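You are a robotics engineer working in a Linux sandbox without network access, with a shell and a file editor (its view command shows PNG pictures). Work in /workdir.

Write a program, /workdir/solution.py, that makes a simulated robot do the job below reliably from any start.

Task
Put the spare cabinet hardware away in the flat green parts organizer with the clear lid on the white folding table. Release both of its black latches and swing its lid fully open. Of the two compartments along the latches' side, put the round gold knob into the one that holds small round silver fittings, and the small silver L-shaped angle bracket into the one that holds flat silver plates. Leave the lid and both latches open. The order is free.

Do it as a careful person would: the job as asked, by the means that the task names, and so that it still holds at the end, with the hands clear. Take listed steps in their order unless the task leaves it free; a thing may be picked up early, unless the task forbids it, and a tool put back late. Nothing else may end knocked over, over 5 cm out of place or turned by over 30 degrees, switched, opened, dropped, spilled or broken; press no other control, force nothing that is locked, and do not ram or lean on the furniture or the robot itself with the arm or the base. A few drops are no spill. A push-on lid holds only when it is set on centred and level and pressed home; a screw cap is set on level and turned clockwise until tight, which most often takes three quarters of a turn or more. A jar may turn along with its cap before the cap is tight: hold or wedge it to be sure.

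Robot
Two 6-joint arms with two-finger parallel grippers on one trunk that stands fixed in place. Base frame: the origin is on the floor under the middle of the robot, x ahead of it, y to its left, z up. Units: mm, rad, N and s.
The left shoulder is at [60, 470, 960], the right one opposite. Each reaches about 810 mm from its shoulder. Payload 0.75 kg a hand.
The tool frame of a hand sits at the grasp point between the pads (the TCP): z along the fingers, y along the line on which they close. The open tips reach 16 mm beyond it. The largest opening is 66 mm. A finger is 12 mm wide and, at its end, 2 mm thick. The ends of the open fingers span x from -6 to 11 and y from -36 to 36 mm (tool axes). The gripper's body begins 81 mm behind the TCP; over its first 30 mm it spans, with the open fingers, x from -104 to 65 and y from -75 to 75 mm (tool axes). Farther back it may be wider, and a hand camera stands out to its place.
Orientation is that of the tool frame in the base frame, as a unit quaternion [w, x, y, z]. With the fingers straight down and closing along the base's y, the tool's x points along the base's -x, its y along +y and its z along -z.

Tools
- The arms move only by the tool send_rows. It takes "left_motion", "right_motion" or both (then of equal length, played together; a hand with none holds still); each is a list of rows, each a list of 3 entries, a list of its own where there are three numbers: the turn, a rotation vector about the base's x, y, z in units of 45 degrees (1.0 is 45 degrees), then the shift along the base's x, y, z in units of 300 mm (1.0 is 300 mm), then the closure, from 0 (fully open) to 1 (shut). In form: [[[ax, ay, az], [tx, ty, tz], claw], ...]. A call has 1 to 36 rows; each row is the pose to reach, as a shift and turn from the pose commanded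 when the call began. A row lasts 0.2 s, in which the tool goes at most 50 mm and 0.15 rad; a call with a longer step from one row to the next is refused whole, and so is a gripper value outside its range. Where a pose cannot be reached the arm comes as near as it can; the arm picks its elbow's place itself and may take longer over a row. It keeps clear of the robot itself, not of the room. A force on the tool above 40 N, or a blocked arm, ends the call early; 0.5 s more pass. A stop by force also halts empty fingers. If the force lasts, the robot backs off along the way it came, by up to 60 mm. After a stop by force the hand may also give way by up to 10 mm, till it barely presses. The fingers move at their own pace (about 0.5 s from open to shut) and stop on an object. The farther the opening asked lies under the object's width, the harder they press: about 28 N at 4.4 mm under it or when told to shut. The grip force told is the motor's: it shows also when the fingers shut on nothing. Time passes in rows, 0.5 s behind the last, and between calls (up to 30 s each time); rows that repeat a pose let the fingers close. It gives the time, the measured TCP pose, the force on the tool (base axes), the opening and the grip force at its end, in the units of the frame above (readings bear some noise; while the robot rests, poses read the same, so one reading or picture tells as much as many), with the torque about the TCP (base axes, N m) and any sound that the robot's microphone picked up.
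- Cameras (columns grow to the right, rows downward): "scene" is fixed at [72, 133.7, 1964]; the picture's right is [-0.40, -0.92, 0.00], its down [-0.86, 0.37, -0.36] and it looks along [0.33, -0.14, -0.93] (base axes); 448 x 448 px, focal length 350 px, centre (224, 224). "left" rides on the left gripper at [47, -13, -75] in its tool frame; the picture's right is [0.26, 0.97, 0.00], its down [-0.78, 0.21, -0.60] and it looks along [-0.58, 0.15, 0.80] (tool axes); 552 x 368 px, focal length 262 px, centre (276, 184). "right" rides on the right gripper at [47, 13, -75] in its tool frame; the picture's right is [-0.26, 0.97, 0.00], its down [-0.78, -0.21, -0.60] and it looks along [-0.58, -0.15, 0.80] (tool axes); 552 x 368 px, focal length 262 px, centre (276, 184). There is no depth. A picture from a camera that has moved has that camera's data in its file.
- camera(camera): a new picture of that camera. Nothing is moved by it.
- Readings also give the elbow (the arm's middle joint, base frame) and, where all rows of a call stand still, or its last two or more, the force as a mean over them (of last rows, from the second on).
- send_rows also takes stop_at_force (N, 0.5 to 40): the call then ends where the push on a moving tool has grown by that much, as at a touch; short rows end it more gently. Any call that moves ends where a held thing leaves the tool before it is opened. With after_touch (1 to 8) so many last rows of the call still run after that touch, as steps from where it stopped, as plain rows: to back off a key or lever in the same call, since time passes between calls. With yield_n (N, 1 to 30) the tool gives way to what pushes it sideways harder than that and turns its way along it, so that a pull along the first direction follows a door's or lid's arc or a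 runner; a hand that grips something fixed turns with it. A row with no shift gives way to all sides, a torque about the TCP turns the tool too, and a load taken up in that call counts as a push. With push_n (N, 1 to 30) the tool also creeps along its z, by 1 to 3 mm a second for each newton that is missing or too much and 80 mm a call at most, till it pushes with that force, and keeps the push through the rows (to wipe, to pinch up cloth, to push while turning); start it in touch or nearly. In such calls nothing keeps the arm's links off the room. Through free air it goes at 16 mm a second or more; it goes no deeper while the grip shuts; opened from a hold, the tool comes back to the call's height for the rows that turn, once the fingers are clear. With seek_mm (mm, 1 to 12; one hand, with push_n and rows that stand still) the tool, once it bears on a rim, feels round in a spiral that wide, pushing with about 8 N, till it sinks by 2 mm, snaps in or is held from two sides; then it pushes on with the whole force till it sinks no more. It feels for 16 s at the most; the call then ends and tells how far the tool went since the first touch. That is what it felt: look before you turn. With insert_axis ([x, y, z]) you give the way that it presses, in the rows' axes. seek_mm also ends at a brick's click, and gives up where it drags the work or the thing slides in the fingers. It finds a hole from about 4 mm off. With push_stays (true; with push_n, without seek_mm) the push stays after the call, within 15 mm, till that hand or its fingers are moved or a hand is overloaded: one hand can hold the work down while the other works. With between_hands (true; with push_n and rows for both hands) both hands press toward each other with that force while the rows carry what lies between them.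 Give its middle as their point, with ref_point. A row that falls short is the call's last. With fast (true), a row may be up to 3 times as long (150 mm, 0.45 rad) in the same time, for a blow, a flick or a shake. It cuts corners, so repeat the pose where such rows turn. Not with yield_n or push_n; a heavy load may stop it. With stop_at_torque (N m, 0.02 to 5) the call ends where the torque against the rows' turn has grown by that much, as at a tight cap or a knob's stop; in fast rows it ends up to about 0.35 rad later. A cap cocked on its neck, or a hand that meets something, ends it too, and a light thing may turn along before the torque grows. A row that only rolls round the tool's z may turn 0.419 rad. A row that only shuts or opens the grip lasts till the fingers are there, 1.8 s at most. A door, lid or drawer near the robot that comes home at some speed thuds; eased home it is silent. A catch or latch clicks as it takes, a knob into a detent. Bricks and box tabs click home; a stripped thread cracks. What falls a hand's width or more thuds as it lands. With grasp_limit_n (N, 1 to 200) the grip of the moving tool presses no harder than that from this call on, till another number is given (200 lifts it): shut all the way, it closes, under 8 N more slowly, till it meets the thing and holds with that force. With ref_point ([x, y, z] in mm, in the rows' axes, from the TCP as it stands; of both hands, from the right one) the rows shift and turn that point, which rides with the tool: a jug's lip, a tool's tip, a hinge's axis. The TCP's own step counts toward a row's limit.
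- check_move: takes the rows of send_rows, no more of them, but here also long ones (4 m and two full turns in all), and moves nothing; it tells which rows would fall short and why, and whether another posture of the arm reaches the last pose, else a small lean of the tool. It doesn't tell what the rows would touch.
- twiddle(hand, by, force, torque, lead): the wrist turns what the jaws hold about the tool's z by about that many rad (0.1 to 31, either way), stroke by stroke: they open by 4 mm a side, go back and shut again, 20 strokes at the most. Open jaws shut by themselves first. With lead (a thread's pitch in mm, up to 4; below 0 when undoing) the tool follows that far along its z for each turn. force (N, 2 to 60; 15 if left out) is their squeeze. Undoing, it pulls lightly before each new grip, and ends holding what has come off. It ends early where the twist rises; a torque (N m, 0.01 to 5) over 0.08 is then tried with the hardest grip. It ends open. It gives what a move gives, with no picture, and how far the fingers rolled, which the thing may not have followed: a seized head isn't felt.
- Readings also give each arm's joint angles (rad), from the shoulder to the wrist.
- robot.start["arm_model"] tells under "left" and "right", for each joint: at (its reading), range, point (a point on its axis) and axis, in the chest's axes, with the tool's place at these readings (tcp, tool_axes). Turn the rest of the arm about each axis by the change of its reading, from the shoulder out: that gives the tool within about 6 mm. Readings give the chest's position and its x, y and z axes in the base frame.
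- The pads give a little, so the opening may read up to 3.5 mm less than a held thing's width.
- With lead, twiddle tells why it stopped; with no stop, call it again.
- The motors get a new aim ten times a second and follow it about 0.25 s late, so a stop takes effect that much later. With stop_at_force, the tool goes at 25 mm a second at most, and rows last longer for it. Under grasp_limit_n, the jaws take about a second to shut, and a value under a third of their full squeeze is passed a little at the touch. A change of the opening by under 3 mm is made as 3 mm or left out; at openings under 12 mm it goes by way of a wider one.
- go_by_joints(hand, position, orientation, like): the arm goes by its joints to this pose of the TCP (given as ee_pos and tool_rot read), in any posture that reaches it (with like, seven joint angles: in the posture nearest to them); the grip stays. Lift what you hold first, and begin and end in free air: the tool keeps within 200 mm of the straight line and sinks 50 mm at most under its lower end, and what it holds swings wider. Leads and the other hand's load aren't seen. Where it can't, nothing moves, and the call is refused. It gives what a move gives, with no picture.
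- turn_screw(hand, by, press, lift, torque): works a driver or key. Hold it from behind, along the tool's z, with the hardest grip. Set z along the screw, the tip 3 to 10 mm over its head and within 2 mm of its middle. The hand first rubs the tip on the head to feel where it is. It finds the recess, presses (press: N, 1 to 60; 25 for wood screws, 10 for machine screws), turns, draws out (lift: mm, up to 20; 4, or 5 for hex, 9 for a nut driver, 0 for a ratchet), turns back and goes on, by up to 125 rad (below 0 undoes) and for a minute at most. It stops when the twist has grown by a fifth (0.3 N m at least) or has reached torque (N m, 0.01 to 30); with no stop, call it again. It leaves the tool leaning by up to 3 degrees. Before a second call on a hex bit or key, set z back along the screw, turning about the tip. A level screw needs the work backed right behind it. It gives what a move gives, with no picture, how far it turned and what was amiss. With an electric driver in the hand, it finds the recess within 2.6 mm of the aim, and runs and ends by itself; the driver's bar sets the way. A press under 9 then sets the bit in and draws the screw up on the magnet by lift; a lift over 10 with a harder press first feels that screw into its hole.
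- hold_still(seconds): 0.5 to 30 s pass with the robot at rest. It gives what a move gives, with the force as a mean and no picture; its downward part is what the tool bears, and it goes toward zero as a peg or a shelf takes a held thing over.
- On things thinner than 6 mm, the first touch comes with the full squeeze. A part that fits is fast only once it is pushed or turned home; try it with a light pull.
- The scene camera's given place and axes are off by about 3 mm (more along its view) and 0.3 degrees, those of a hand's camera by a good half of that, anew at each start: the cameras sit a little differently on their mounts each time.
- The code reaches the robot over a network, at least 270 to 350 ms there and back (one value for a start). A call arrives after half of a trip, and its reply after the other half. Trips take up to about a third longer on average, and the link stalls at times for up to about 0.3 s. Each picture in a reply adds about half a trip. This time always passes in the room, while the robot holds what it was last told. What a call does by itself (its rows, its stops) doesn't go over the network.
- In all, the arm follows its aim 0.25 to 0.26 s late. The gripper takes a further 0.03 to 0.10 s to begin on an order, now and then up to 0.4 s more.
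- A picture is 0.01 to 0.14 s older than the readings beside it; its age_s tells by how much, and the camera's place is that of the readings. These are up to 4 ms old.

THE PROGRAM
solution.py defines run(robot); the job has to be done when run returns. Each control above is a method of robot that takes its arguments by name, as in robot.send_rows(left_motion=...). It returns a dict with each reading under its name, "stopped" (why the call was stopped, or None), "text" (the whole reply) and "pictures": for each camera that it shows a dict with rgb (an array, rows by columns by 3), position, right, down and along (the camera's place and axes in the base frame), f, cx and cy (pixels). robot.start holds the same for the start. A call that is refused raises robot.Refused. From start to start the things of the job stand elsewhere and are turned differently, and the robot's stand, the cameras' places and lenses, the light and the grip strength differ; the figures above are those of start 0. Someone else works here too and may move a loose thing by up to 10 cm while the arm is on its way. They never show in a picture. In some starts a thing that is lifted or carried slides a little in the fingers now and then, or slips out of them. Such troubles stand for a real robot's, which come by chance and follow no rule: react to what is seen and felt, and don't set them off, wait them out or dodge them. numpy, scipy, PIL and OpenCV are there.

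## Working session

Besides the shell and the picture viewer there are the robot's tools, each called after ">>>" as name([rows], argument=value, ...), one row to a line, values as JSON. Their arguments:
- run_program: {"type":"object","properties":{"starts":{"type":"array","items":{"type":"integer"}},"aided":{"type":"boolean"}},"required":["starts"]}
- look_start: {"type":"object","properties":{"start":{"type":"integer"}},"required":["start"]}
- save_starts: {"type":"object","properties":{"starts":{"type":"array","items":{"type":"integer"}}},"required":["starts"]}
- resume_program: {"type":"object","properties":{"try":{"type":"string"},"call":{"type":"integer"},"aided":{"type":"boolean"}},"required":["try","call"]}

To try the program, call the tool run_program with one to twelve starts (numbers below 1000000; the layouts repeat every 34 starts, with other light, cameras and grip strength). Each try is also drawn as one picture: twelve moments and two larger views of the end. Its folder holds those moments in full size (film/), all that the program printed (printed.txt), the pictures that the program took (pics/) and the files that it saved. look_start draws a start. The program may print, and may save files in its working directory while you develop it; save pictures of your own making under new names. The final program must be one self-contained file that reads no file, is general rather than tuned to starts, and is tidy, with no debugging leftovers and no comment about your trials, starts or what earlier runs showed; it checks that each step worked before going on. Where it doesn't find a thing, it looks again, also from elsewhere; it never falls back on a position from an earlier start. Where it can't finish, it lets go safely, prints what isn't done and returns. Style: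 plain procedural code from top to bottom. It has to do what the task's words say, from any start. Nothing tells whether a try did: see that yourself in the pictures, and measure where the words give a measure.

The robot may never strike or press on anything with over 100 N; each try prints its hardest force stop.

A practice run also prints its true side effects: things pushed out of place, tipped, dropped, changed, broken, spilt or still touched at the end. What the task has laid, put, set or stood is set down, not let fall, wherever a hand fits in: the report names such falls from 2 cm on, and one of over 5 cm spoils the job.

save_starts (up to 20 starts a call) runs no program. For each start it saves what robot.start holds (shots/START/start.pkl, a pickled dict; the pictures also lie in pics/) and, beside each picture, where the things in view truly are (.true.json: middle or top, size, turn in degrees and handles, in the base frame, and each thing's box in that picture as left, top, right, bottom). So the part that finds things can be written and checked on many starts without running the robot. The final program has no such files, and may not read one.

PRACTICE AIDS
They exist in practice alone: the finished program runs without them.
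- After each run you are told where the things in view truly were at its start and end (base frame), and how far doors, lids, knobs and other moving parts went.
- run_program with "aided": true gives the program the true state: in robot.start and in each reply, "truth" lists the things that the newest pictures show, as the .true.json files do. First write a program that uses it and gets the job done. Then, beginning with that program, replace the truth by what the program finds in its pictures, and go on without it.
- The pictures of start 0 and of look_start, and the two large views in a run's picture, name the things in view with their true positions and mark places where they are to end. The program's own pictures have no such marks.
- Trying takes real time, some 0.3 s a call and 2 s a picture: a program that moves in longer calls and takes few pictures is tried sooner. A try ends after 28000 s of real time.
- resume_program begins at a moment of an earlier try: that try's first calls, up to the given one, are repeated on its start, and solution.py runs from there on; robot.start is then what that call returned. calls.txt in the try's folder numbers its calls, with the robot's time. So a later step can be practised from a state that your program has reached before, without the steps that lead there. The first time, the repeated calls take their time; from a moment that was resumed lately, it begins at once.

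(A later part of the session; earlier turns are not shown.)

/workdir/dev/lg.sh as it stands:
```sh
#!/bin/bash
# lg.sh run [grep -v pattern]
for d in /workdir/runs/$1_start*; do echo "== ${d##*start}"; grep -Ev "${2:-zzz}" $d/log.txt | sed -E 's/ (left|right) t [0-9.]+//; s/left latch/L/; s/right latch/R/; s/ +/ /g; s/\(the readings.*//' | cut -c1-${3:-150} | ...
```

```bash
cd /workdir; cat src/9a_room.py src/9b_main.py
```

```text
# ---------------------------------------------------------------- making room

GYRATION = 125.0
OPEN = dict(lid=FULLY_OPEN, latch={-1: 60, 1: 60})


def offset_to(origin, axes):
    """Shift, and turn in degrees, from the organizer's pose to another one."""
    return origin - now.origin, np.degrees(rotvec(axes @ now.axes.T)[2])


def shifted_by(shift, spin):
    """The organizer's pose after a shift and a turn in rad."""
    return dict(origin=now.origin + shift, axes=turn(Z, spin) @ now.axes)


def case_gap():
    """Clearance between the case and the tall things."""
    return box_gap(at(*grid(np.arange(-166, 175, 17), np.arange(-121, 122, 22), [900, 960])), neighbour_boxes()[1:]).min()


def lid_gap(angle):
    lid = np.stack(grid(np.arange(-160, 170, 12), np.arange(-120, 121, 12), [LID_TOP]), -1)
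    return box_gap(on_lid(lid, [angle]), neighbour_boxes()[1:]).min()


def plan_drag(hand, origin, axes):
    """A point by which a hand can draw the organizer toward a pose.

    Under fingertips on the shut lid it swings round like a trailer; pinched by a divider, it turns with the hand.
    """
    shut, (shift, yaw) = lid_is_shut(), offset_to(origin, axes)
    if shut:
        u, v, z = grid(np.arange(-125, 126, 25), np.arange(-90, 91, 30), [LID_TOP])
        R = attitudes(40, 10, 8)
        i, k = grid(range(len(u)), range(len(R)))
        R = R[k]
    else:
        u, v, z = np.array([[u, 0, 926] for u in (-70, -35, 35, 70, 110)] + [[-2, v, 926] for v in (-75, -35, 35, 75)]).T
        i, tilt, sense = grid(range(len(u)), np.radians(np.arange(-40, 41, 10)), [0, np.pi])
        R = tool_axes(rotvec(now.axes)[2] + sense + np.pi / 2 * (v[i] == 0), tilt)
    start, twist = at(u, v, z), 0 if shut else np.radians(yaw)
    way, arm = origin + np.stack([u, v, z], -1) @ axes.T - start, start - at(0, 0, z)
    if shut:
        spin = np.cross(arm, way)[:, 2] / (GYRATION ** 2 + norm(arm) ** 2)
        slide = way - spin[:, None] * np.cross(Z, arm)
        cost = np.hypot(norm(slide - shift), GYRATION * (spin - np.radians(yaw))) - 0.03 * (arm * unit(way + 1e-6)).sum(-1)
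    else:
        spin, slide, cost = 0 * u + twist, 0 * arm + shift, 0.05 * norm(arm)
    for share in (0.5, 1):
        gaps = [supposing(lambda: min(case_gap(), lid_gap(now.lid)), **shifted_by(share * a, share * b)) for a, b in zip(slide, spin)]
        cost += 1.5 * np.maximum(8 - np.array(gaps), 0)
    cost[np.minimum(start, start + way)[:, 0] < now.edge + 15] = np.inf
    R = turn(Z, [0, 0, twist, twist]) @ R[:, None]
    p = on_tip(np.stack([start + 55 * Z, start, start + way, start + way + 55 * Z], 1)[i], R)
    q = solve(hand, p, R)
    cost = cost[i] + 0.004 * tilt_of(R[:, 0]) ** 2 + strain(q).max(1) + np.abs(q[:, 0, 5] - joints(hand)[5])
    cost[~continuous(q)] = np.inf
    k = first_that(cost, lambda j: (room_gap(hand, q[j], 30, neighbour_boxes()).min(1) > 18)
                   & (room_gap(hand, q[j, :2], 30, organizer_boxes(), FINGERS).min(1) > 10))
    if k is not None:
        return plan_of(hand, cost[k], p[k], R[k], way=p[k, 2] - p[k, 1], twist=twist, slide=slide[i[k]], spin=spin[i[k]])


def drag(plan):
    """Press on the lid, or pinch a divider, and move the hand until it has gone the planned way."""
    hand, shut = plan.hand, lid_is_shut()
    options = pressing(9) if shut else {}
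    travel(hand, path_of(plan)[0], 1 if shut else 1 - 30 / 66)
    follow(hand, path_of(plan, 4 * Z)[1:2])
    nudge(hand, rows=6, claw=1, **options)
    goal, attitude = pose(hand)[0] + plan.way, turn(Z, plan.twist) @ pose(hand)[1]
    tell(hand, 'drag')
    for _ in range(4):
        way = (goal - pose(hand)[0]) * [1, 1, 0]
        twist = 0 if shut else rotvec(attitude @ pose(hand)[1].T)[2]
        size = norm(way) + GYRATION * abs(twist)
        if size < 3 or not nudge(hand, way, twist * Z, int(size / 8) + 2, **options):
            break
    tell(hand, 'dragged')
    if not shut:
        nudge(hand, rows=2, claw=1 - 30 / 66)
    shift_organizer(*plan.slide[:2], plan.spin)
    rise(hand, 55)


def slide(origin, axes, tolerance=5):
    """Slide the organizer over the table to a pose, in moderate steps."""
    shift, yaw = offset_to(origin, axes)
    for _ in range(4 + int(abs(yaw) / 15 + norm(shift) / 50)):
        note('slide left', shift @ now.axes, yaw)
        if norm(shift) < tolerance and abs(yaw) < tolerance / 2:
            return
        share = 1 / max(1, abs(yaw) / 25, norm(shift) / 70)
        plan = best_of(plan_drag(hand, **shifted_by(share * shift, share * np.radians(yaw))) for hand in HANDS)
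        if plan is None:
            return
        take_turn(plan.hand)
        drag(plan)
        track(8)
        spy('scene')
        shift, yaw = offset_to(origin, axes)


def cost_of(plans):
    plan = best_of(plans)
    return np.inf if plan is None else plan.cost


def standing_costs():
    """Costs of the organizer's pose as such: near the tall things, the table's edge, or far from its home."""
    gap = case_gap()
    yield np.inf if gap < 4 else max(14 - gap, 0)
    gap = lid_gap(FULLY_OPEN)
    yield 1.2 * max(22 - gap, 0) + 6 * max(8 - gap, 0)
    yield 3 * max(now.edge + 75 - now.origin[0], 0)
    shift, yaw = offset_to(*now.home)
    yield 0.5 * max(norm(shift) - 30, 0) + max(abs(yaw) - 15, 0)


def release_cost(thing, hand):
    """Least cost for a hand of setting a thing into its compartment, wherever it may come from."""
    best = np.inf
    for tilt in (0, 16, -16, 32, -32, 40, -40):
        if 0.012 * tilt ** 2 < best:
            grasp = SimpleNamespace(hand=hand, R=tool_axes(thing.spot[3], np.radians(tilt)))
            best = min(best, 0.012 * tilt ** 2 + cost_of([plan_release(grasp, thing, compartment(thing), [])]))
    return best


def working_costs():
    """Costs of the steps that are left, with the organizer where it stands."""
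    yield from standing_costs()
    for side in now.latch:
        if now.latch[side] < 45:
            yield 2 * max(now.edge - 12 - at(130, side * LATCH_V, 0)[0], 0)
            yield cost_of(plan_spread(hand, side) for hand in HANDS)
    if lid_is_shut():
        yield cost_of(plan_lift(hand) for hand in HANDS)
    for thing in now.things:
        yield supposing(lambda: min(release_cost(thing, hand) + 25 * (norm(thing.spot[:3] - SHOULDER[hand]) > 640)
                                    for hand in HANDS), **OPEN)
    if now.lid < FULLY_OPEN - 3:
        yield supposing(lambda: 0.2 * cost_of(plan_swing(hand) for hand in HANDS), lid=max(now.lid, 20))


def best_pose(costs):
    """The pose near its home at which some costs, and that of sliding the organizer there, are least."""
    def total(origin, axes, bound):
        shift, yaw = offset_to(origin, axes)
        value = 12 * (origin is not now.origin) + 0.12 * norm(shift) + 0.4 * abs(yaw)

        def add_up(value=value):
            for cost in costs():
                value += cost
                if value >= bound:
                    break
            return value

        return value if value >= bound else supposing(add_up, origin=origin, axes=axes)

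    best = total(now.origin, now.axes, np.inf), now.origin, now.axes
    rounds = [(grid([0, 22, 38, 56], np.arange(0, 360, 45), [0, -14, 14, -28, 28]), now.home),
              (grid([40, 68], np.arange(0, 360, 45), [-42, 42, -56, 56]), now.home),
              (grid([0, 9], np.arange(0, 360, 60), [0, -6, 6]), None)]
    for moves, centre in rounds:
        origin, axes = centre or best[1:]
        for distance, heading, yaw in sorted(zip(*moves), key=lambda move: abs(move[2])):
            if distance or not heading:
                trial = origin + distance * turn(Z, np.radians(heading)) @ axes[:, 0], turn(Z, np.radians(yaw)) @ axes
                best = min(best, (total(*trial, best[0]), *trial), key=lambda found: found[0])
    note('best pose', best[0], (best[1] - now.home[0]) @ now.home[1], np.degrees(rotvec(best[2] @ now.home[1].T)[2]))
    return best[1:]


def table_views(hand):
    """Close views of the table on a hand's own side; they are taken once."""
    if hand not in now.table_views:
        now.table_views[hand] = []
        take_turn(hand)
        for x in (120, 250):
            goal = plan_view(hand, np.array([now.edge + x, SHOULDER[hand][1], TABLE]), 380, joints(hand),
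                             extra=lambda R: 60 * np.abs(apply(R, mount(hand)[1][:, 0])[:, 0]))
            if goal is not None:
                travel(hand, goal, 0)
                now.table_views[hand].append(look(hand))
    return now.table_views[hand]


def bare_places(views):
    """Places on the table, how far from bare it looks round each, and how far away large unknown things are."""
    x, y = np.meshgrid(np.arange(now.edge - 20, now.edge + 480, 3.0), np.arange(-900, 900, 3.0))
    points = np.stack([x, y, 0 * x + TABLE], -1)
    known = [(centre, axes, half + 20, 0) for centre, axes, half, _ in organizer_boxes() + neighbour_boxes()[1:]]
    disc = cv2.getStructuringElement(cv2.MORPH_ELLIPSE, (19, 19))
    marked, large = np.full(x.shape, np.nan), np.zeros(x.shape, np.uint8)
    for view in views:
        pixels = project(view, points)
        seen = in_sight(view, points) & np.isinf(ray_depths(view, pixels.reshape(-1, 2), known).min(-1)).reshape(x.shape)
        light, coloured = sample(view.light, pixels), 1 - sample(tint(view, "white"), pixels)
        rough = np.abs(cv2.GaussianBlur(light, (0, 0), 0.7) - cv2.GaussianBlur(light, (0, 0), 4))
        marked = np.where(seen, np.fmax(marked, np.maximum(coloured, np.clip(rough / 0.06 - 0.5, 0, 1))), marked)
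        large |= cv2.morphologyEx(np.uint8(seen & (coloured > 0.9) & (x > now.edge + 30)), cv2.MORPH_OPEN, disc)
    marked = cv2.filter2D(np.nan_to_num(marked, nan=1), -1, disc / disc.sum())
    apart = 3 * cv2.distanceTransform(1 - large, cv2.DIST_L2, 3)
    return points[::5, ::5].reshape(-1, 3), marked[::5, ::5].ravel(), apart[::5, ::5].ravel()


def delivery_cost(thing, others, final):
    """Cost of putting a thing away once the organizer is in its final state, which must leave the thing alone."""
    def question():
        if thing.spot[2] > TABLE or box_gap(corners_of(thing), case_boxes()).min() < 14:
            return np.inf
        return cost_of([plan_carry(thing, compartment(thing), others)])

    return supposing(question, **final)


def better_place(thing, view, final):
    """A bare place on the table from which a thing can be put away, and what it costs."""
    releases = {hand: supposing(lambda: release_cost(thing, hand), **final) for hand in HANDS}
    hands = [hand for hand in HANDS if releases[hand] < min(releases.values()) + 25]
    places, marked, apart = bare_places([view] + [close for hand in hands for close in table_views(hand)])
    dump('place', view=view, thing=thing, final=final)
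    others = other_things(thing)
    room = np.minimum(box_gap(places + 70 * Z, organizer_boxes()), box_gap(places + 20 * Z, others) - 10)
    room = np.minimum(room, supposing(lambda: box_gap(places + 70 * Z, organizer_boxes()), **final))
    over = supposing(lambda: box_gap(places + 220 * Z, organizer_boxes() + neighbour_boxes()[1:]), **final)
    cost = (150 * marked + 0.5 * np.maximum(70 - room, 0) + 0.3 * np.maximum(110 - over, 0) + 0.4 * np.maximum(130 - apart, 0)
            + 0.4 * np.maximum(now.edge + 65 - places[:, 0], 0) + 0.03 * norm(places - thing.spot[:3]))
    cost[(marked > 0.2) | (room < 40) | (places[:, 0] < now.edge + 35)] = np.inf
    least = cost + np.min([releases[hand] + 0.2 * np.maximum(norm(places - SHOULDER[hand]) - 540, 0) for hand in HANDS], 0)
    best = np.inf, None
    for _ in range(16):
        k = np.argmin(least)
        if least[k] >= best[0]:
            break
        yaws = (0, np.pi / 2)[:min(thing.turns, 2)]
        value = cost[k] + min(delivery_cost(standing(thing, np.append(places[k], yaw)), others, final) for yaw in yaws)
        value += 25 * (plan_carry(thing, table_place(places[k]), others) is None)
        best = min(best, (value, places[k]), key=lambda found: found[0])
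        least[norm(places - places[k]) < 40] = np.inf
    note('better place', thing.name, *best)
    return best


def back_off(thing):
    """Slide the organizer away from a thing that it keeps the hands from."""
    def costs():
        yield next(standing_costs())
        yield np.inf if box_gap(corners_of(thing), case_boxes()).min() < 10 else 0
        if lid_is_shut():
            yield 2 * cost_of(plan_grasp(hand, thing, tilt, other_things(thing)) for hand in HANDS for tilt in (0, -16, 16))
        else:
            yield from standing_costs()
            yield cost_of([plan_carry(thing, compartment(thing), other_things(thing))])

    slide(*best_pose(costs))


def clear_away(thing, final):
    """Move a thing that would be in the organizer's way, or out of reach, to a better place."""
    for _ in range(4):
        cost = delivery_cost(thing, other_things(thing), final)
        note('delivery', thing.name, cost)
        if cost < 50:
            return
        value, place = better_place(thing, track(4), final)
        if value >= cost:
            return
        if not carry(thing, lambda: table_place(place)) and (thing.spot[2] > TABLE or not carry(thing, lid_top)):
            back_off(thing)


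def make_room():
    """Bring the organizer, and the things beside it, to where the steps that are left can be done."""
    view = track(8)
    for thing in now.things:
        find(thing, view)
    origin, axes = best_pose(working_costs)
    if lid_is_shut():
        for thing in now.things:
            clear_away(thing, dict(origin=origin, axes=axes, **OPEN))
    slide(origin, axes)


# ---------------------------------------------------------------- the job

def seen_floor(view, side):
    """Points just over a front compartment's floor that a picture shows past the walls."""
    points = at(*grid(np.arange(20, 131, 2.0), side * np.arange(16, 99, 2.0), [FLOOR + 8]))
    rim = (on_level(view, project(view, points), RIM) - at(74.5, 57 * side, RIM)) @ now.axes
    return points[in_sight(view, points) & np.all(np.abs(rim[:, :2]) < [71, 54], -1)]


def tell_compartments(view):
    """The plates cover much more of their compartment's floor with silver than the round fittings do."""
    silver = {}
    for side in (-1, 1):
        shine = sample(view.light - 3 * view.green, project(view, seen_floor(view, side)))
        silver[side] = np.percentile(shine, 78) - np.percentile(shine, 45) if len(shine) > 300 else 0
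    knob, bracket = now.things
    bracket.side = max(silver, key=silver.get)
    knob.side = -bracket.side
    note('silver', silver[-1], silver[1])


def put_away(thing):
    for _ in range(4):
        carried = carry(thing, lambda: compartment(thing))
        if in_compartment(thing):
            now.things = [other for other in now.things if other is not thing]
            return
        if not carried:
            back_off(thing)
    raise Trouble(f"no hand can bring the {thing.name} to its compartment")


def check_latches():
    """Push open again any latch that a hand or a thing has brushed."""
    view = track(4)
    for side in now.latch:
        angle = latch_angle(view, side)
        note('check latch', side, angle)
        if angle is not None and angle < 45:
            now.latch[side] = angle
    for side in now.latch:
        plan = best_of(plan_spread(hand, side) for hand in HANDS) if now.latch[side] < 45 else None
        if plan is not None:
            take_turn(plan.hand)
            see_latch(plan, side)
        if now.latch[side] < 45:
            open_latch(side)


def set_back():
    """Slide the organizer back toward where it stood, if it has got too far from there."""
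    def costs():
        yield from standing_costs()
        shift, yaw = offset_to(*now.home)
        yield 10 * max(norm(shift) - 34, 0) + 10 * max(abs(yaw) - 20, 0)

    track(6)
    shift, yaw = offset_to(*now.home)
    note('home', shift @ now.axes, yaw)
    if norm(shift) > 42 or abs(yaw) > 24:
        slide(*best_pose(costs), tolerance=9)


def let_go():
    """Set down whatever a hand holds, open the fingers and lift them clear."""
    for hand in HANDS:
        if now.loaded[hand]:
            nudge(hand, (TABLE + 20 - pose(hand)[0][2]) * Z, stop_at_force=15)
            lost(now.loaded[hand], hand)
        nudge(hand, rows=3, claw=max(1 - (width(hand) + 16) / 66, 0))
        rise(hand, max(1040 - pose(hand)[0][2], 0))


def set_up(robot):
    now.robot, now.reading = robot, robot.start
    now.offset, now.bias = ({hand: np.zeros(size) for hand in HANDS} for size in (3, 6))
    now.adrift, now.calibrated, now.loaded = (dict.fromkeys(HANDS, value) for value in (False, False, None))
    now.aim, now.claw = {hand: joints(hand) for hand in HANDS}, dict.fromkeys(HANDS, 0.0)
    now.latch, now.lid, now.things, now.table_views = {-1: 0.0, 1: 0.0}, 0.0, loose_things(), {}
    now.home = None


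def get_bearings():
    views = {camera: view_of(camera, picture) for camera, picture in now.robot.start["pictures"].items()}
    if not find_organizer(views["scene"]):
        raise Trouble("the organizer isn't found")
    survey(views["scene"], views["left"])
    now.home = now.origin, now.axes
    tell_compartments(track(4))


def open_latches():
    if lid_is_shut() and min(now.latch.values()) < 30:
        make_room()
        for side in (1, -1):
            if now.latch[side] < 30:
                open_latch(side)


def do_job():
    if now.home is None:
        get_bearings()
    open_latches()
    if now.lid < FULLY_OPEN - 8:
        make_room()
        open_lid()
    view = track(4)
    if len(now.things) == 2:
        tell_compartments(view)
    for thing in now.things:
        find(thing, view)
    for thing in sorted(now.things, key=lambda thing: delivery_cost(thing, other_things(thing), {})):
        put_away(thing)
    check_latches()


def run(robot):
    set_up(robot)
    dev_start(robot)
    for step in (do_job, set_back):
        for _ in range(3):
            try:
                step()
                break
            except (Trouble, robot.Refused) as trouble:
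                say('TROUBLE', trouble)
                let_go()
    dev_end()
```

```bash
cd /workdir; cat src/8_carry.py src/7_lid.py
```

```text
# ---------------------------------------------------------------- the knob and the bracket

def loose_things():
    """The two things to put away: their looks, their bounds, and where and how they are pinched."""
    knob = SimpleNamespace(name="knob", shape=KNOB, turns=1, low=[-13, -13, 0], high=[13, 13, 27],
                           grip=[0, 0, 23], ways=24, width=31, opening=56, rest=6, side=1)
    bracket = SimpleNamespace(name="bracket", shape=BRACKET, turns=12, low=[-20, -15, 0], high=[20, 15, 40],
                              grip=[-19, 0, 27], ways=2, width=2, opening=28, rest=12, side=-1)
    for thing in (knob, bracket):
        thing.spot, thing.levels, thing.seen_elsewhere = None, [TABLE], False
    return [knob, bracket]


def thing_box(thing):
    return box(thing.spot[:3], turn(Z, thing.spot[3]), thing.low, thing.high)


def other_things(thing):
    return [thing_box(other) for other in now.things if other is not thing and other.spot is not None]


def standing(thing, spot):
    """The thing as it would be at another spot."""
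    return SimpleNamespace(**{**vars(thing), "spot": spot})


def corners_of(thing):
    return placed(block(thing.low, thing.high), thing.spot)


def spot_in(view, thing, radius):
    """Look for a thing in a picture, within a radius of where it was. Returns whether it is found."""
    def on(level):
        def allowed(points):
            near = norm(points[..., :2] - (now.origin if thing.spot is None else thing.spot)[:2]) < radius
            return near & (points[..., 0] > now.edge - 15) & (off_organizer(points) == (level == TABLE))

        return locate([view], thing.shape, allowed, thing.turns, 8, level)

    spot, area = max(map(on, thing.levels), key=lambda found: found[1])
    note('spot', thing.name, spot, area)
    dump_spot(view, thing, radius)
    if area > 170:
        thing.spot = spot if thing.turns > 1 or thing.spot is None else np.append(spot[:3], thing.spot[3])
        thing.levels = [spot[2]]
    return area > 170


def peer(thing, place, distance, radius):
    """Look for a thing with a hand's camera from above a place. Returns whether it is found."""
    hand = "left" if place[1] > -60 else "right"
    take_turn(hand)
    goal = plan_view(hand, place, distance, joints(hand))
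    if goal is None:
        return False
    travel(hand, goal, 0)
    return spot_in(look(hand), thing, radius)


def find(thing, view):
    """Find a thing in a scene picture, or else by sweeping the table with the hands' cameras."""
    if spot_in(view, thing, 350 if thing.spot is None else 130):
        return
    places = [] if thing.spot is None else [thing.spot[:3]] * 2
    places += [np.array([now.edge + x, y, TABLE]) for y in (200, 380, 20, -160, -340, -520) for x in (70, 230)]
    for k, place in enumerate(places):
        if peer(thing, place, 230 + 60 * (k % 2), 2000):
            return
    raise Trouble(f"the {thing.name} isn't found")


def plan_grasp(hand, thing, tilt, others):
    """A way to come down on a thing with the fingers leaning by `tilt` about the line on which they close."""
    heading, lean = grid(np.arange(thing.ways) * 2 * np.pi / thing.ways, [0, -12, 12])
    R = tool_axes(thing.spot[3] + heading, np.radians(tilt)) @ turn(X, np.radians(lean))
    back, tall, up = -R[:, :, 2], obstacles(thing.spot[2]), (105 if thing.spot[2] == FLOOR else 55) * Z
    if box_gap(np.linspace(corners_of(thing), corners_of(thing) + up, 6)[1:], tall).min() < 3:
        return None
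    p = placed(thing.grip, thing.spot) + np.stack([50 * back + up - 30 * Z, 40 * back, 0 * back, 0 * back + up], 1)
    q = solve(hand, p, R[:, None])
    cost = strain(q).max(1) + np.abs(q[:, 0, 5]) + 3 * np.abs(q[:, 0, 3]) + 8 * np.maximum(q[:, 0, 4] - 1.7, 0)
    k = np.flatnonzero(continuous(q))
    gap = np.minimum(room_gap(hand, q[k], thing.opening, tall + others).min(1) - 4,
                     room_gap(hand, q[k], thing.opening, neighbour_boxes(35) + organizer_boxes(), FINGERS).min(1) - 6)
    if not np.any(gap > 0):
        return None
    cost[k] += np.where(gap > 0, np.maximum(14 - gap, 0), np.inf) + 0.7 * np.abs(lean[k])
    k = k[np.argmin(cost[k])]
    return SimpleNamespace(cost=cost[k], hand=hand, p=p[k], R=R[k])


def plan_release(grasp, thing, goal, others):
    """A way to set a grasped thing down upright on one of a goal's places."""
    hand, boxes = grasp.hand, obstacles(goal.level) + others
    corners = corners_of(thing) - thing.spot[:3]
    k, yaw = grid(range(len(goal.places)), np.radians(np.arange(0, 360, 15)))
    spin, places = turn(Z, yaw), goal.places[k]
    R = spin @ grasp.R
    back = np.array([45, 20, 0])[:, None] * (Z - R[:, None, :, 2])
    p = (places + apply(spin, placed(thing.grip, thing.spot) - thing.spot[:3]))[:, None] + back
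    q = solve(hand, p, R[:, None])
    cost = goal.dislike[k] + strain(q).max(1) + np.abs(q[:, 0, 5]) + 3 * np.abs(q[:, 0, 3])
    cost[~continuous(q)] = np.inf
    held = (places[:, None] + corners @ inverse(spin))[:, None] + back[:, :, None]

    def clear(i):
        return ((room_gap(hand, q[i], thing.width + 14, boxes).min(1) > 7) & (box_gap(held[i], boxes).min((1, 2)) > 9)
                & (room_gap(hand, q[i], thing.width + 14, neighbour_boxes(35) + organizer_boxes(), FINGERS).min(1) > 7))

    k = first_that(cost, clear)
    return None if k is None else plan_of(hand, cost[k], p[k], R[k], spot=np.array([*places[k, :2], goal.level, thing.spot[3] + yaw[k]]))


def plan_carry(thing, goal, others):
    """The cheapest pair of a grasp and a release."""
    best = None
    for tilt in sorted(range(-48, 49, 8), key=abs):
        for hand in HANDS:
            cost = 0.012 * tilt ** 2
            grasp = plan_grasp(hand, thing, tilt, others) if best is None or cost < best.cost else None
            release = grasp and plan_release(grasp, thing, goal, others)
            if release:
                cost += grasp.cost + release.cost
                best = best_of([best, SimpleNamespace(cost=cost, hand=hand, grasp=grasp, release=release, tilt=tilt)])
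    return best


def compartment(thing):
    """The goal of setting a thing into its compartment."""
    u, v, drop = grid([-24, 0, 24], [-14, 0, 14], [0, 10, 24])
    return SimpleNamespace(places=at(74.5 + u, 57 * thing.side + v, FLOOR + thing.rest + drop), level=FLOOR,
                           dislike=0.2 * np.hypot(u, v) + 0.05 * drop ** 2 + 0.03 * np.abs(u * v))


def in_compartment(thing):
    return np.all(np.abs((thing.spot[:3] - at(74.5, 57 * thing.side, FLOOR)) @ now.axes) < [74, 56, 1])


def lid_top():
    """The goal of setting a thing on the shut lid, where both hands get at it."""
    places = at(*grid(np.arange(-120, 101, 30), np.arange(-84, 85, 28), [LID_TOP]))
    dislike = np.max([norm(places - SHOULDER[hand]) for hand in HANDS], 0) / 3
    return SimpleNamespace(places=places, level=LID_TOP, dislike=dislike - dislike.min())


def table_place(place):
    return SimpleNamespace(places=place[None], level=TABLE, dislike=np.zeros(1))


def pick(thing, grasp):
    """Close in on a thing by the hand's camera, pinch it and lift it. Returns whether it is in the hand."""
    hand, planned = grasp.hand, thing.spot

    def path():
        spin = turn(Z, thing.spot[3] - planned[3])
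        return solve(hand, (grasp.p - planned[:3]) @ spin.T + thing.spot[:3], spin @ grasp.R, 1)

    travel(hand, path()[0], 1 - thing.opening / 66)
    if not spot_in(look(hand), thing, 110) and not thing.seen_elsewhere:
        find(thing, track(4))
        thing.seen_elsewhere = peer(thing, thing.spot[:3], 230, 30) or norm(thing.spot[:3] - planned[:3]) < 14
        return False
    for step in (1, 2):
        if norm(thing.spot[:3] - planned[:3]) > 14 or np.cos(thing.spot[3] - planned[3]) < 0.93 or np.isnan(path()).any():
            return False
        if step == 2:
            settle(hand, path()[1])
        follow(hand, np.linspace(joints(hand), path()[step], 3)[1:])
        settle(hand, path()[step], 2.5)
        if step == 1:
            spot_in(look(hand), thing, 25)
    tell(hand, 'at thing')
    grip(hand, 0)
    tell(hand, 'gripped')
    now.loaded[hand], thing.seen_elsewhere = thing, False
    if holds(hand):
        follow(hand, path()[3:])
    if holds(hand):
        return True
    note('NOT HELD', bool(now.loaded[hand]))
    lost(thing, hand)
    grip(hand, thing.opening)
    rise(hand, grasp.p[3, 2] + 10 - pose(hand)[0][2])
    find(thing, track(4))
    return False


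def holds(hand):
    """Whether a hand still has its load: empty fingers shut all the way."""
    return bool(now.loaded[hand]) and width(hand) > 0.4


def lost(thing, hand):
    """A thing has left the hand: it lies somewhere below."""
    thing.spot = np.array([*pose(hand)[0][:2], TABLE, thing.spot[3]])
    thing.levels, now.loaded[hand] = [TABLE, LID_TOP if lid_is_shut() else FLOOR], None
    note('LOST', thing.name, pose(hand)[0])


def put(thing, release):
    """Take the held thing to its place and let go of it there. Returns whether it is seen to lie there."""
    hand, done = release.hand, 0
    travel(hand, path_of(release)[0])
    if holds(hand) and release.spot[2] > TABLE:
        sight(hand, 2)
    path = path_of(release)
    while holds(hand) and done < len(path):
        if follow(hand, path[done, None]):
            settle(hand, path[done], 2.5)
        done += 1
    arrived, now.loaded[hand] = holds(hand), None
    tell(hand, 'put')
    if arrived:
        grip(hand, max(thing.width, width(hand)) + 14)
        thing.spot, thing.levels = release.spot, [release.spot[2]]
    else:
        lost(thing, hand)
    anchor(hand)
    if done > 1:
        follow(hand, path[done - 2::-1])
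    spy(hand)
    if not arrived:
        find(thing, track(4))
    elif not spot_in(look(hand), thing, 50) and not spot_in(track(4), thing, 50):
        print(f"The {thing.name} isn't seen where it was set down.")
    return arrived


def carry(thing, goal_of):
    """Take a thing to a goal. Returns False if no hand can."""
    for _ in range(8):
        plan = plan_carry(thing, goal_of(), other_things(thing))
        if plan is None:
            return False
        note('carry', thing.name, plan.hand, plan.cost, plan.tilt, plan.release.spot)
        take_turn(plan.hand)
        if pick(thing, plan.grasp) and put(thing, plan.release):
            return True
    raise Trouble(f"the {thing.name} can't be picked up")


# ---------------------------------------------------------------- the lid

TAB_PINCH, FULLY_OPEN = np.array([166.0, 0, 961]), 105


def on_lid(points, angles):
    """Where points (..., 3) of the shut lid are at each of the angles, as (..., angle, 3)."""
    return np.stack([origin + points @ axes.T for origin, axes in map(lid_frame, angles)], -2)


def lid_angle(view, angles):
    """The angle at which a picture shows the lid's tab; None if it shows it at none of them."""
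    values, shifts = [], now.axes[:, 1] * np.arange(-8, 8.1, 2)[:, None, None]
    for angle in angles:
        marks = outline(view, [(TAB, lid_boxes(angle)[1])])
        values.append(support(view, marks, marks.points + shifts, 0.8).max() if len(marks.kind) > 25 else 0)
    k = np.argmax(values - 0.005 * np.abs(angles - now.lid))
    note('lid angle', angles[k], values[k], angles[np.argmax(values)], max(values))
    return angles[k] if values[k] > 0.55 else None


def see_lid(hand, doubt):
    """Measure the lid's angle, from above or else with a hand's camera."""
    angles = np.arange(max(now.lid - doubt, 0), min(now.lid + doubt, FULLY_OPEN + 3), 0.5)
    angle = lid_angle(track(10), angles)
    for distance in (280, 380, 200):
        if angle is None:
            target = on_lid(TAB_PINCH, [now.lid])[0]
            goal = plan_view(hand, target, distance, joints(hand), unit(target - SHOULDER[hand] - 400 * Z))
            if goal is not None:
                travel(hand, goal, 0)
                angle = lid_angle(look(hand), angles)
    return angle


def plan_lift(hand):
    """A way to pinch the lid's tab across its width, which nearly fills the open hand, and raise it.

    The hand comes down rolled: one finger passes the tab's end wide and moves up to it, then the other one follows.
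    """
    tilt, lead, sense, steps = grid(np.arange(10, 65, 6), [-1, 1], [-1, 1], [0, 1, 2])
    out, across = now.axes[:, 0], now.axes[:, 1]
    level = tool_axes(np.arctan2(sense * across[1], sense * across[0]), np.radians(sense * tilt))
    aside, back = lead[:, None] * across, -level[:, :, 2]
    rolled = turn(np.cross(back, aside), np.radians(15)) @ level
    R = np.stack([rolled] * 4 + [level] * 8, 1)
    angles = np.linspace(0, [20, 28, 36], 6).T
    tab = np.array([on_lid(TAB_PINCH, row) for row in angles])[steps]
    wide, high = np.array([[7, 7, 7, -2, -2], [60, 14, -7, -7, -9]])[:, :, None]
    finger = tab[:, :1] + (30 + wide) * aside[:, None] + high * back[:, None] + 1.5 * out
    way_in = finger - 33 * (lead * sense)[:, None, None] * R[:, :5, :, 1] - apply(R[:, :5], TIP)
    p = tab - 10 * back[:, None] - apply(level, TIP)[:, None]
    p = np.concatenate([way_in, p, p[:, -1:] + 18 * back[:, None] + 22 * unit(tab[:, -1:] - at(*LID_HINGE))], 1)
    q = solve(hand, p, R)
    cost = 0.008 * (tilt - 24) ** 2 + strain(q).max(1) + 4 * (2 - steps) + np.abs(q[:, 0, 5] - joints(hand)[5])
    cost += 20 * np.maximum(apply(rolled, mount(hand)[1][:, 2])[:, 2] + 0.5, 0)
    k = np.flatnonzero(continuous(q))
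    gap = np.minimum(room_gap(hand, q[k], 66, neighbour_boxes(45), FINGERS).min(1) - 8,
                     room_gap(hand, q[k, :6], 66, case_boxes() + lid_boxes(0), FINGERS).min(1) - 6)
    if not np.any(gap > 0):
        return None
    cost[k] += np.where(gap > 0, np.maximum(12 - gap, 0), np.inf)
    k = k[np.argmin(cost[k])]
    return plan_of(hand, cost[k], p[k], R[k], last=angles[steps[k], -1], tilt=tilt[k], roll=lead[k])


def lift(plan):
    """Pinch the tab, raise it and let it go."""
    hand = plan.hand
    travel(hand, path_of(plan)[0], 0)
    if sight(hand, 6) is None:
        return
    follow(hand, path_of(plan)[1:2])
    sight(hand, 2)
    path, held = path_of(plan), True
    for q in path[1:6]:
        if held:
            follow(hand, q[None])
            settle(hand, q, 2.5)
            p, R = true_pose(hand, q)
            held = (p - pose(hand)[0]) @ R[:, 2] < 6
            tell(hand, 'to tab')
    spy(hand)
    if held:
        grip(hand, 0, grasp_limit_n=16)
        held = 44 < width(hand) < 62
        tell(hand, 'pinch')
    if held:
        follow(hand, path[6:-1])
        tell(hand, 'raised')
        now.lid = plan.last if width(hand) > 30 else now.lid
    grip(hand, 66, grasp_limit_n=200)
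    if held:
        follow(hand, path[-1:])
    else:
        reach(hand, pose(hand)[0] - 50 * pose(hand)[1][:, 2])
    spy(hand)


def plan_swing(hand, last=FULLY_OPEN):
    """A way to push the partly open lid on to an angle, from inside with the shut fingertips."""
    angles = np.linspace(min(now.lid, 80) - 9, last, 9)
    R = attitudes(105, 15, 6)
    k, u, v, share = grid(range(len(R)), [70, 120], [-85, 0, 85], [0, 0.5, 1])
    keep = tilt_of(R)[k] > 40
    k, u, v, share = k[keep], u[keep], v[keep], share[keep]
    R = turn(-now.axes[:, 1], np.radians(share[:, None] * (angles - last))) @ R[k, None]
    into = (R[..., 2] * np.array([lid_frame(angle)[1][:, 2] for angle in angles])).sum(-1)
    keep = into.min(1) > -0.05
    R, u, v = R[keep], u[keep], v[keep]
    tips = on_lid(np.stack([u, v, 0 * u + 950], -1), angles)
    tips = np.concatenate([tips[:, :1] - 60 * R[:, :1, :, 2], tips], 1)
    R = np.concatenate([R[:, :1], R], 1)
    p = tips - apply(R, TIP)
    q = solve(hand, p, R)
    cost = 0.2 * (120 - u) + 0.05 * np.abs(v) + strain(q).max(1) + 3 * norm(np.diff(q, axis=1)).sum(1)
    cost += 4 * norm(q[:, 0] - PARKED[hand]) + 0.1 * np.maximum(150 - (tips - 215 * R[..., 2])[..., 0].min(1), 0)
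    cost[~continuous(q)] = np.inf

    def clear(i):
        gap = room_gap(hand, q[i], 0, neighbour_boxes(45) + organizer_boxes()[:-2]).min(1) - 20
        gap = np.minimum(gap, room_gap(hand, q[i, :2], 0, lid_boxes(now.lid)).min(1) - 20)
        for step, angle in enumerate(angles):
            gap = np.minimum(gap, room_gap(hand, q[i, step + 1], 0, lid_boxes(angle), FINGERS) - 10)
        return gap > 0

    k = first_that(cost, clear, most=1200)
    return None if k is None else plan_of(hand, cost[k], p[k], R[k], last=last, u=u[k], v=v[k])


def swing(plan):
    """Push the lid over, and come back the same way."""
    hand, path = plan.hand, path_of(plan)
    travel(hand, path[0], 1)
    if follow(hand, path[1:]):
        settle(hand, path[-1], 4)
    p, R = pose(hand)
    tip = (p + R @ TIP - at(*LID_HINGE)) @ now.axes
    now.lid = np.clip(np.degrees(np.arctan2(tip[2], tip[0])), now.lid, FULLY_OPEN)
    tell(hand, 'swung %.1f' % np.degrees(np.arctan2(tip[2], tip[0])))
    spy('scene')
    anchor(hand)
    follow(hand, path[np.nanargmin(norm(path - joints(hand)))::-1])


def open_lid():
    """Raise the lid by its tab and push it over, until it is seen to be fully open."""
    last, swings = FULLY_OPEN - 0.5, 0
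    for _ in range(9):
        shut = lid_is_shut()
        plan = best_of(plan_lift(hand) if shut else plan_swing(hand, last) for hand in HANDS)
        if plan is None:
            make_room()
            continue
        note('lift' if shut else 'swing', plan.hand, plan.cost, *[(k, getattr(plan, k)) for k in ('tilt', 'roll', 'last', 'u', 'v') if hasattr(plan, k)])
        take_turn(plan.hand)
        if shut:
            lift(plan)
        else:
            swing(plan)
            swings += 1
        angle = see_lid(plan.hand, 45)
        now.lid = min(now.lid if angle is None else angle, FULLY_OPEN)
        if now.lid >= FULLY_OPEN - 1 - 2 * swings:
            return
        if lid_is_shut():
            make_room()
        elif not shut:
            last = min(last + min(FULLY_OPEN - now.lid, 4), FULLY_OPEN + 5)
    raise Trouble("the lid doesn't open")
```

```bash
cd /workdir; cat src/6_latch.py src/x_aid.py dev/e22.py dev/lg2.sh
```

```text
# ---------------------------------------------------------------- the latches

def calibrate(hand):
    """Learn a hand's error from a wide view of the organizer, once."""
    for distance in (300, 240, 360):
        if now.calibrated[hand]:
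            return
        goal = plan_view(hand, at(110, 0, LID_TOP), distance, joints(hand))
        if goal is not None:
            travel(hand, goal, 0)
            sight(hand, 1)
    if not now.calibrated[hand]:
        raise Trouble(f"the {hand} hand's camera doesn't find the organizer")


def behind_lip(side, way, R):
    """Tool position with the fingertips on the lid, just behind a latch's hook."""
    return on_tip(at(LATCH_LIP, side * LATCH_V, LID_TOP) - 15 * way / (way @ now.axes[:, 0])[..., None], R)


def plan_spread(hand, side):
    """A tool attitude whose fingers open along the latch's way, the outer one a little off the lid."""
    heading, tilt, sense = grid(np.arange(-12, 13, 4), np.arange(-40, 41, 5), [0, 1])
    way = apply(turn(Z, np.radians(heading)), now.axes[:, 0])
    R = np.stack([np.cross(way, -Z), way, 0 * way - Z], -1) @ turn(Z, np.pi * sense)
    R = turn(np.cross(way, Z), np.radians(7)) @ turn(way, np.radians(tilt)) @ R
    p, gaze = behind_lip(side, way, R), apply(R, mount(hand)[1][:, 2])
    q = solve(hand, np.stack([p + 60 * Z, p - 15 * Z, p + 62 * way - 20 * Z, p + 40 * way + 60 * Z], 1), R[:, None])
    cost = 0.012 * tilt ** 2 + 0.06 * heading ** 2 + strain(q).max(1) + np.abs(q[:, 0, 5] - joints(hand)[5])
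    cost += 60 * np.maximum(gaze[:, 2] + 0.75, 0) + 4 * (1 + side * gaze @ now.axes[:, 1])
    cost[~continuous(q)] = np.inf
    boxes = neighbour_boxes() + ([] if lid_is_shut() else lid_boxes(now.lid))
    k = first_that(cost, lambda i: room_gap(hand, q[i], 50, boxes).min(1) > 14)
    return None if k is None else SimpleNamespace(cost=cost[k], hand=hand, R=R[k], way=way[k])


def over_latch(plan, side, out):
    """Sight the organizer from above a latch and `out` mm outside it. Returns the view, or None."""
    goal = solve(plan.hand, behind_lip(side, plan.way, plan.R) + 60 * Z + out * plan.way, plan.R, 1)
    if np.isnan(goal).any():
        return None
    travel(plan.hand, goal, 0)
    angles = (0, 35, 60) if out else (now.latch[side],)
    return sight(plan.hand, 8, [organizer_model({**now.latch, side: angle}) for angle in angles])


def see_latch(plan, side):
    """Measure how far a latch is open."""
    for out in (40, 25, 10):
        view = over_latch(plan, side, out)
        angle = None if view is None else latch_angle(view, side)
        if angle is not None:
            now.latch[side] = angle
            dump_latch(view, side, plan.hand)
            note('latch', side, angle)
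            return
        track(12)
    raise Trouble("a latch can't be seen")


def lean_of(plan):
    return np.degrees(pose(plan.hand)[1][2, 1] * np.sign(plan.way @ plan.R[:, 1]))


def spread(plan, side, lean, force):
    """Bear on the lid with one finger and push the latch off with the other by opening the hand.

    Returns False if the force's limit has ended it.
    """
    hand, axis = plan.hand, np.cross(plan.way, Z)
    reach(hand, behind_lip(side, plan.way, plan.R) + 5 * Z, plan.R, claw=1 - 13 / 66, exact=True)
    tell(hand, 'set %.1f' % lean_of(plan))
    done = nudge(hand, rows=7, **pressing(force))
    tell(hand, 'pressed %.1f' % lean_of(plan))
    for _ in range(3):
        if done and abs(lean - lean_of(plan)) > 0.6:
            done = nudge(hand, spin=np.radians(np.clip(2 * (lean - lean_of(plan)), -4, 5)) * axis, rows=3, **pressing(force))
            tell(hand, 'lean %.1f' % lean_of(plan))
    for opening, shift in ((26, 5), (37, 7), (48, 8)):
        if done:
            spin = np.radians(np.clip(lean - 0.06 * (opening - 26) - lean_of(plan), -2, 2)) * axis
            done = nudge(hand, shift * plan.way, spin, 3, 1 - opening / 66, **pressing(force))
            tell(hand, 'open %.1f' % lean_of(plan))
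    spy(hand)
    for _ in range(4):
        if done and width(hand) < 44:
            done = nudge(hand, np.cross(0.12 * axis, 15 * (plan.way + Z)), 0.12 * axis, 3, **pressing(force))
            tell(hand, 'lever %.1f' % lean_of(plan))
    rise(hand, 60)
    return done


def flatten(plan, side):
    """Push a latch that stands partly open on to its stop, with the shut fingertips behind its hook."""
    hand, first = plan.hand, 166 if lid_is_shut() else 132 + 0.7 * now.latch[side]
    path = on_tip(at([first, first, 180, 194, 184], side * LATCH_V, [990, 967, 962, 956, 970]), plan.R)
    reach(hand, path[0], plan.R, claw=1, exact=True)
    path = solve(hand, path, plan.R, 1)
    if follow(hand, path[1:-1]):
        settle(hand, path[-2], 2.5)
        tell(hand, 'flat')
        follow(hand, path[-1:])
    spy(hand)
    rise(hand, 50)


def take_turn(hand):
    park(OTHER[hand])
    calibrate(hand)


def open_latch(side):
    """Push a latch off the lid and on to its stop, until it is seen to be open."""
    leans, force, pushes = [6.5, 7.5, 5.5, 8, 6.5, 5, 7], 13, 0
    for _ in range(12):
        plan = best_of(plan_spread(hand, side) for hand in HANDS)
        if plan is None:
            make_room()
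            continue
        note('spread', side, plan.hand, plan.cost, tilt_of(plan.R))
        take_turn(plan.hand)
        if over_latch(plan, side, 0) is None:
            track(12)
            continue
        if now.latch[side] > 10 or not lid_is_shut():
            flatten(plan, side)
            pushes += 1
        elif leans:
            force = np.clip(force + (3 if spread(plan, side, leans.pop(0), force) else -3), 8, 19).item()
        see_latch(plan, side)
        if pushes and now.latch[side] >= 60 - 8 * pushes:
            return
    raise Trouble("a latch doesn't open")

# ======== dev helpers
import pickle, time
from PIL import Image
np.set_printoptions(precision=1, suppress=True, linewidth=170)
def truth(r,name):
    t=r.get('truth') or []
    if isinstance(t,dict): t=t['things']
    for x in t:
        if x['name']==name: return x
def parts(r):
    return [(x['name'][10:],x.get('now')) if 'now' in x else (x['centre'][:2],x['yaw']) for x in r['truth'] if x['name'].startswith('organizer ') or x['name']=='parts organizer']
def true_org(r):
    l=truth(r,'organizer lid'); a=np.array(l['axis']); u=unit([-a[1],a[0],0])
    o=np.array(l['pivot'])+161*u; o[2]=0
    return o,np.column_stack([u,np.cross(Z,u),Z])
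def snap(c,name):
    r=dict(now.robot.camera(camera=c))
    r['state']={k:v for k,v in now.reading.items() if k not in('pictures','text','truth')}
    pickle.dump(r,open(name+'.pkl','wb')); Image.fromarray(r['pictures'][c]['rgb']).save(name+'.png')
    return r
import builtins
LOG=[]
def print(*a):
    LOG.append(1)
    with open('log.txt','a') as f: builtins.print(*a,file=f)
def say(*a): print(*a); builtins.print(*a)
def begin(robot):
    now.robot, now.reading = robot, robot.start
    now.offset={h:np.zeros(3) for h in HANDS}; now.bias={h:np.zeros(6) for h in HANDS}
    now.aim={h:joints(h) for h in HANDS}; now.claw={h:0. for h in HANDS}; now.adrift={h:False for h in HANDS}; now.edge=260; now.loaded={h:False for h in HANDS}; now.calibrated={h:False for h in HANDS}; now.latch={-1:0.,1:0.}; now.lid=0.; now.cup=now.driver=None
def tell(h,tag=''):
    p,R=pose(h); t=now.reading['text']
    print(tag,h,'t',now.reading['t'],'tip',now.axes.T@(p+R@TIP-now.origin),'F',now.reading[h+'_force'],'w',width(h),now.reading['stopped'] or '', '' if t.startswith('t:') else t.split('t: ')[0], [l for l in t.split('\n') if 'sound' in l] or '')
def note(*a): print('   ',*[('%.2f'%x if isinstance(x,(float,np.floating)) else np.round(np.array(x,float),2).tolist() if isinstance(x,list) else x) for x in a])
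def spy(c='left'):
    if 'truth' not in now.robot.start: return
    r=now.robot.camera(camera=c); out=[]
    for x in r['truth']:
        if x['name'].startswith('organizer ') and 'now' in x: out.append('%s %.0f'%(x['name'][10:],x['now']))
    if truth(r,'organizer lid'):
        o,A=true_org(r); out+=['moved',(o-now.true0[0])@now.true0[1][:,:2],'%.1f'%np.degrees(rotvec(A@now.true0[1].T)[2])]
    print('      TRUE',*out)
def start_up(robot):
    begin(robot)
    if 'truth' in robot.start: now.true0=true_org(robot.start)
    V={c:view_of(c,p) for c,p in robot.start['pictures'].items()}
    find_organizer(V['scene']); survey(V['scene'],V['left'])

def dump_latch(view,side,hand):
    if 'truth' not in now.robot.start: return
    r=now.robot.camera(camera=hand); x=truth(r,'organizer %s latch'%('right' if side>0 else 'left'))
    if x: pickle.dump(dict(view={k:(v.astype('float16') if getattr(v,'size',0)>99 else v) for k,v in vars(view).items()},origin=now.origin,axes=now.axes,side=side,angle=x['now'],latch=dict(now.latch)),open('latch%03d.pkl'%len(LOG),'wb'))

def dump(name,**more):
    pack=lambda v:SimpleNamespace(**{k:(x.astype('float16') if getattr(x,'size',0)>999 else x) for k,x in vars(v).items()})
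    st={k:v for k,v in vars(now).items() if k not in('robot','table_views','reading','last_pic')}
    st['reading']={k:v for k,v in now.reading.items() if k not in('pictures','truth')}
    st['table_views']={h:[pack(v) for v in vs] for h,vs in now.table_views.items()}
    pickle.dump(dict(state=st,**{k:pack(v) if hasattr(v,'light') else v for k,v in more.items()}),open('%s%03d.pkl'%(name,len(LOG)),'wb'))

def dump_spot(view,thing,radius):
    if 'truth' not in now.robot.start or thing.name!='bracket': return
    x=truth(now.last_pic,'angle bracket')
    pickle.dump(dict(view={k:(v.astype('float16') if getattr(v,'size',0)>999 else v) for k,v in vars(view).items()},origin=now.origin,axes=now.axes,edge=now.edge,spot=thing.spot,levels=thing.levels,radius=radius,true=x),open('spot%03d.pkl'%len(LOG),'wb'))

def dev_start(robot):
    if 'truth' in robot.start: now.true0=true_org(robot.start)
    pickle.dump(robot.start,open('start.pkl','wb'))
    class Wrap:
        def __getattr__(s,k): return getattr(robot,k)
        def camera(s,**k): now.last_pic=robot.camera(**k); return now.last_pic
    now.robot=Wrap(); now.last_pic=robot.start
def dev_end():
    spy('scene'); say('cpu %.0f t %.0f'%(time.process_time(),now.reading['t']))
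_run=run
def run(robot):
    try: _run(robot)
    except Exception:
        import traceback; say(traceback.format_exc())
#!/bin/bash
# lg2.sh run [extra grep -v pattern] [chars per start]
cd /workdir; dev/lg.sh $1 "sight|above|angles|^(set|pressed|lean|open) |spot|delivery|silver|organizer |slide left \[0. 0|${2:-zzz}" 130 | sed -E 's/ F \[[^]]*\]//; s/np\.(int|float)64//g; s/ lid -?0 moved//g; s/ moved//g; s/\.00//g; s/ 0\. \]/]/; s/ tip//; s/[(),'"'"']//g' | awk -v n=${3:-3000} 'BEGIN{RS="== "} NR>1{gsub(/\n+/,"; "); gsub(/  +/," "); print "== " substr($0,1,n)}'
```

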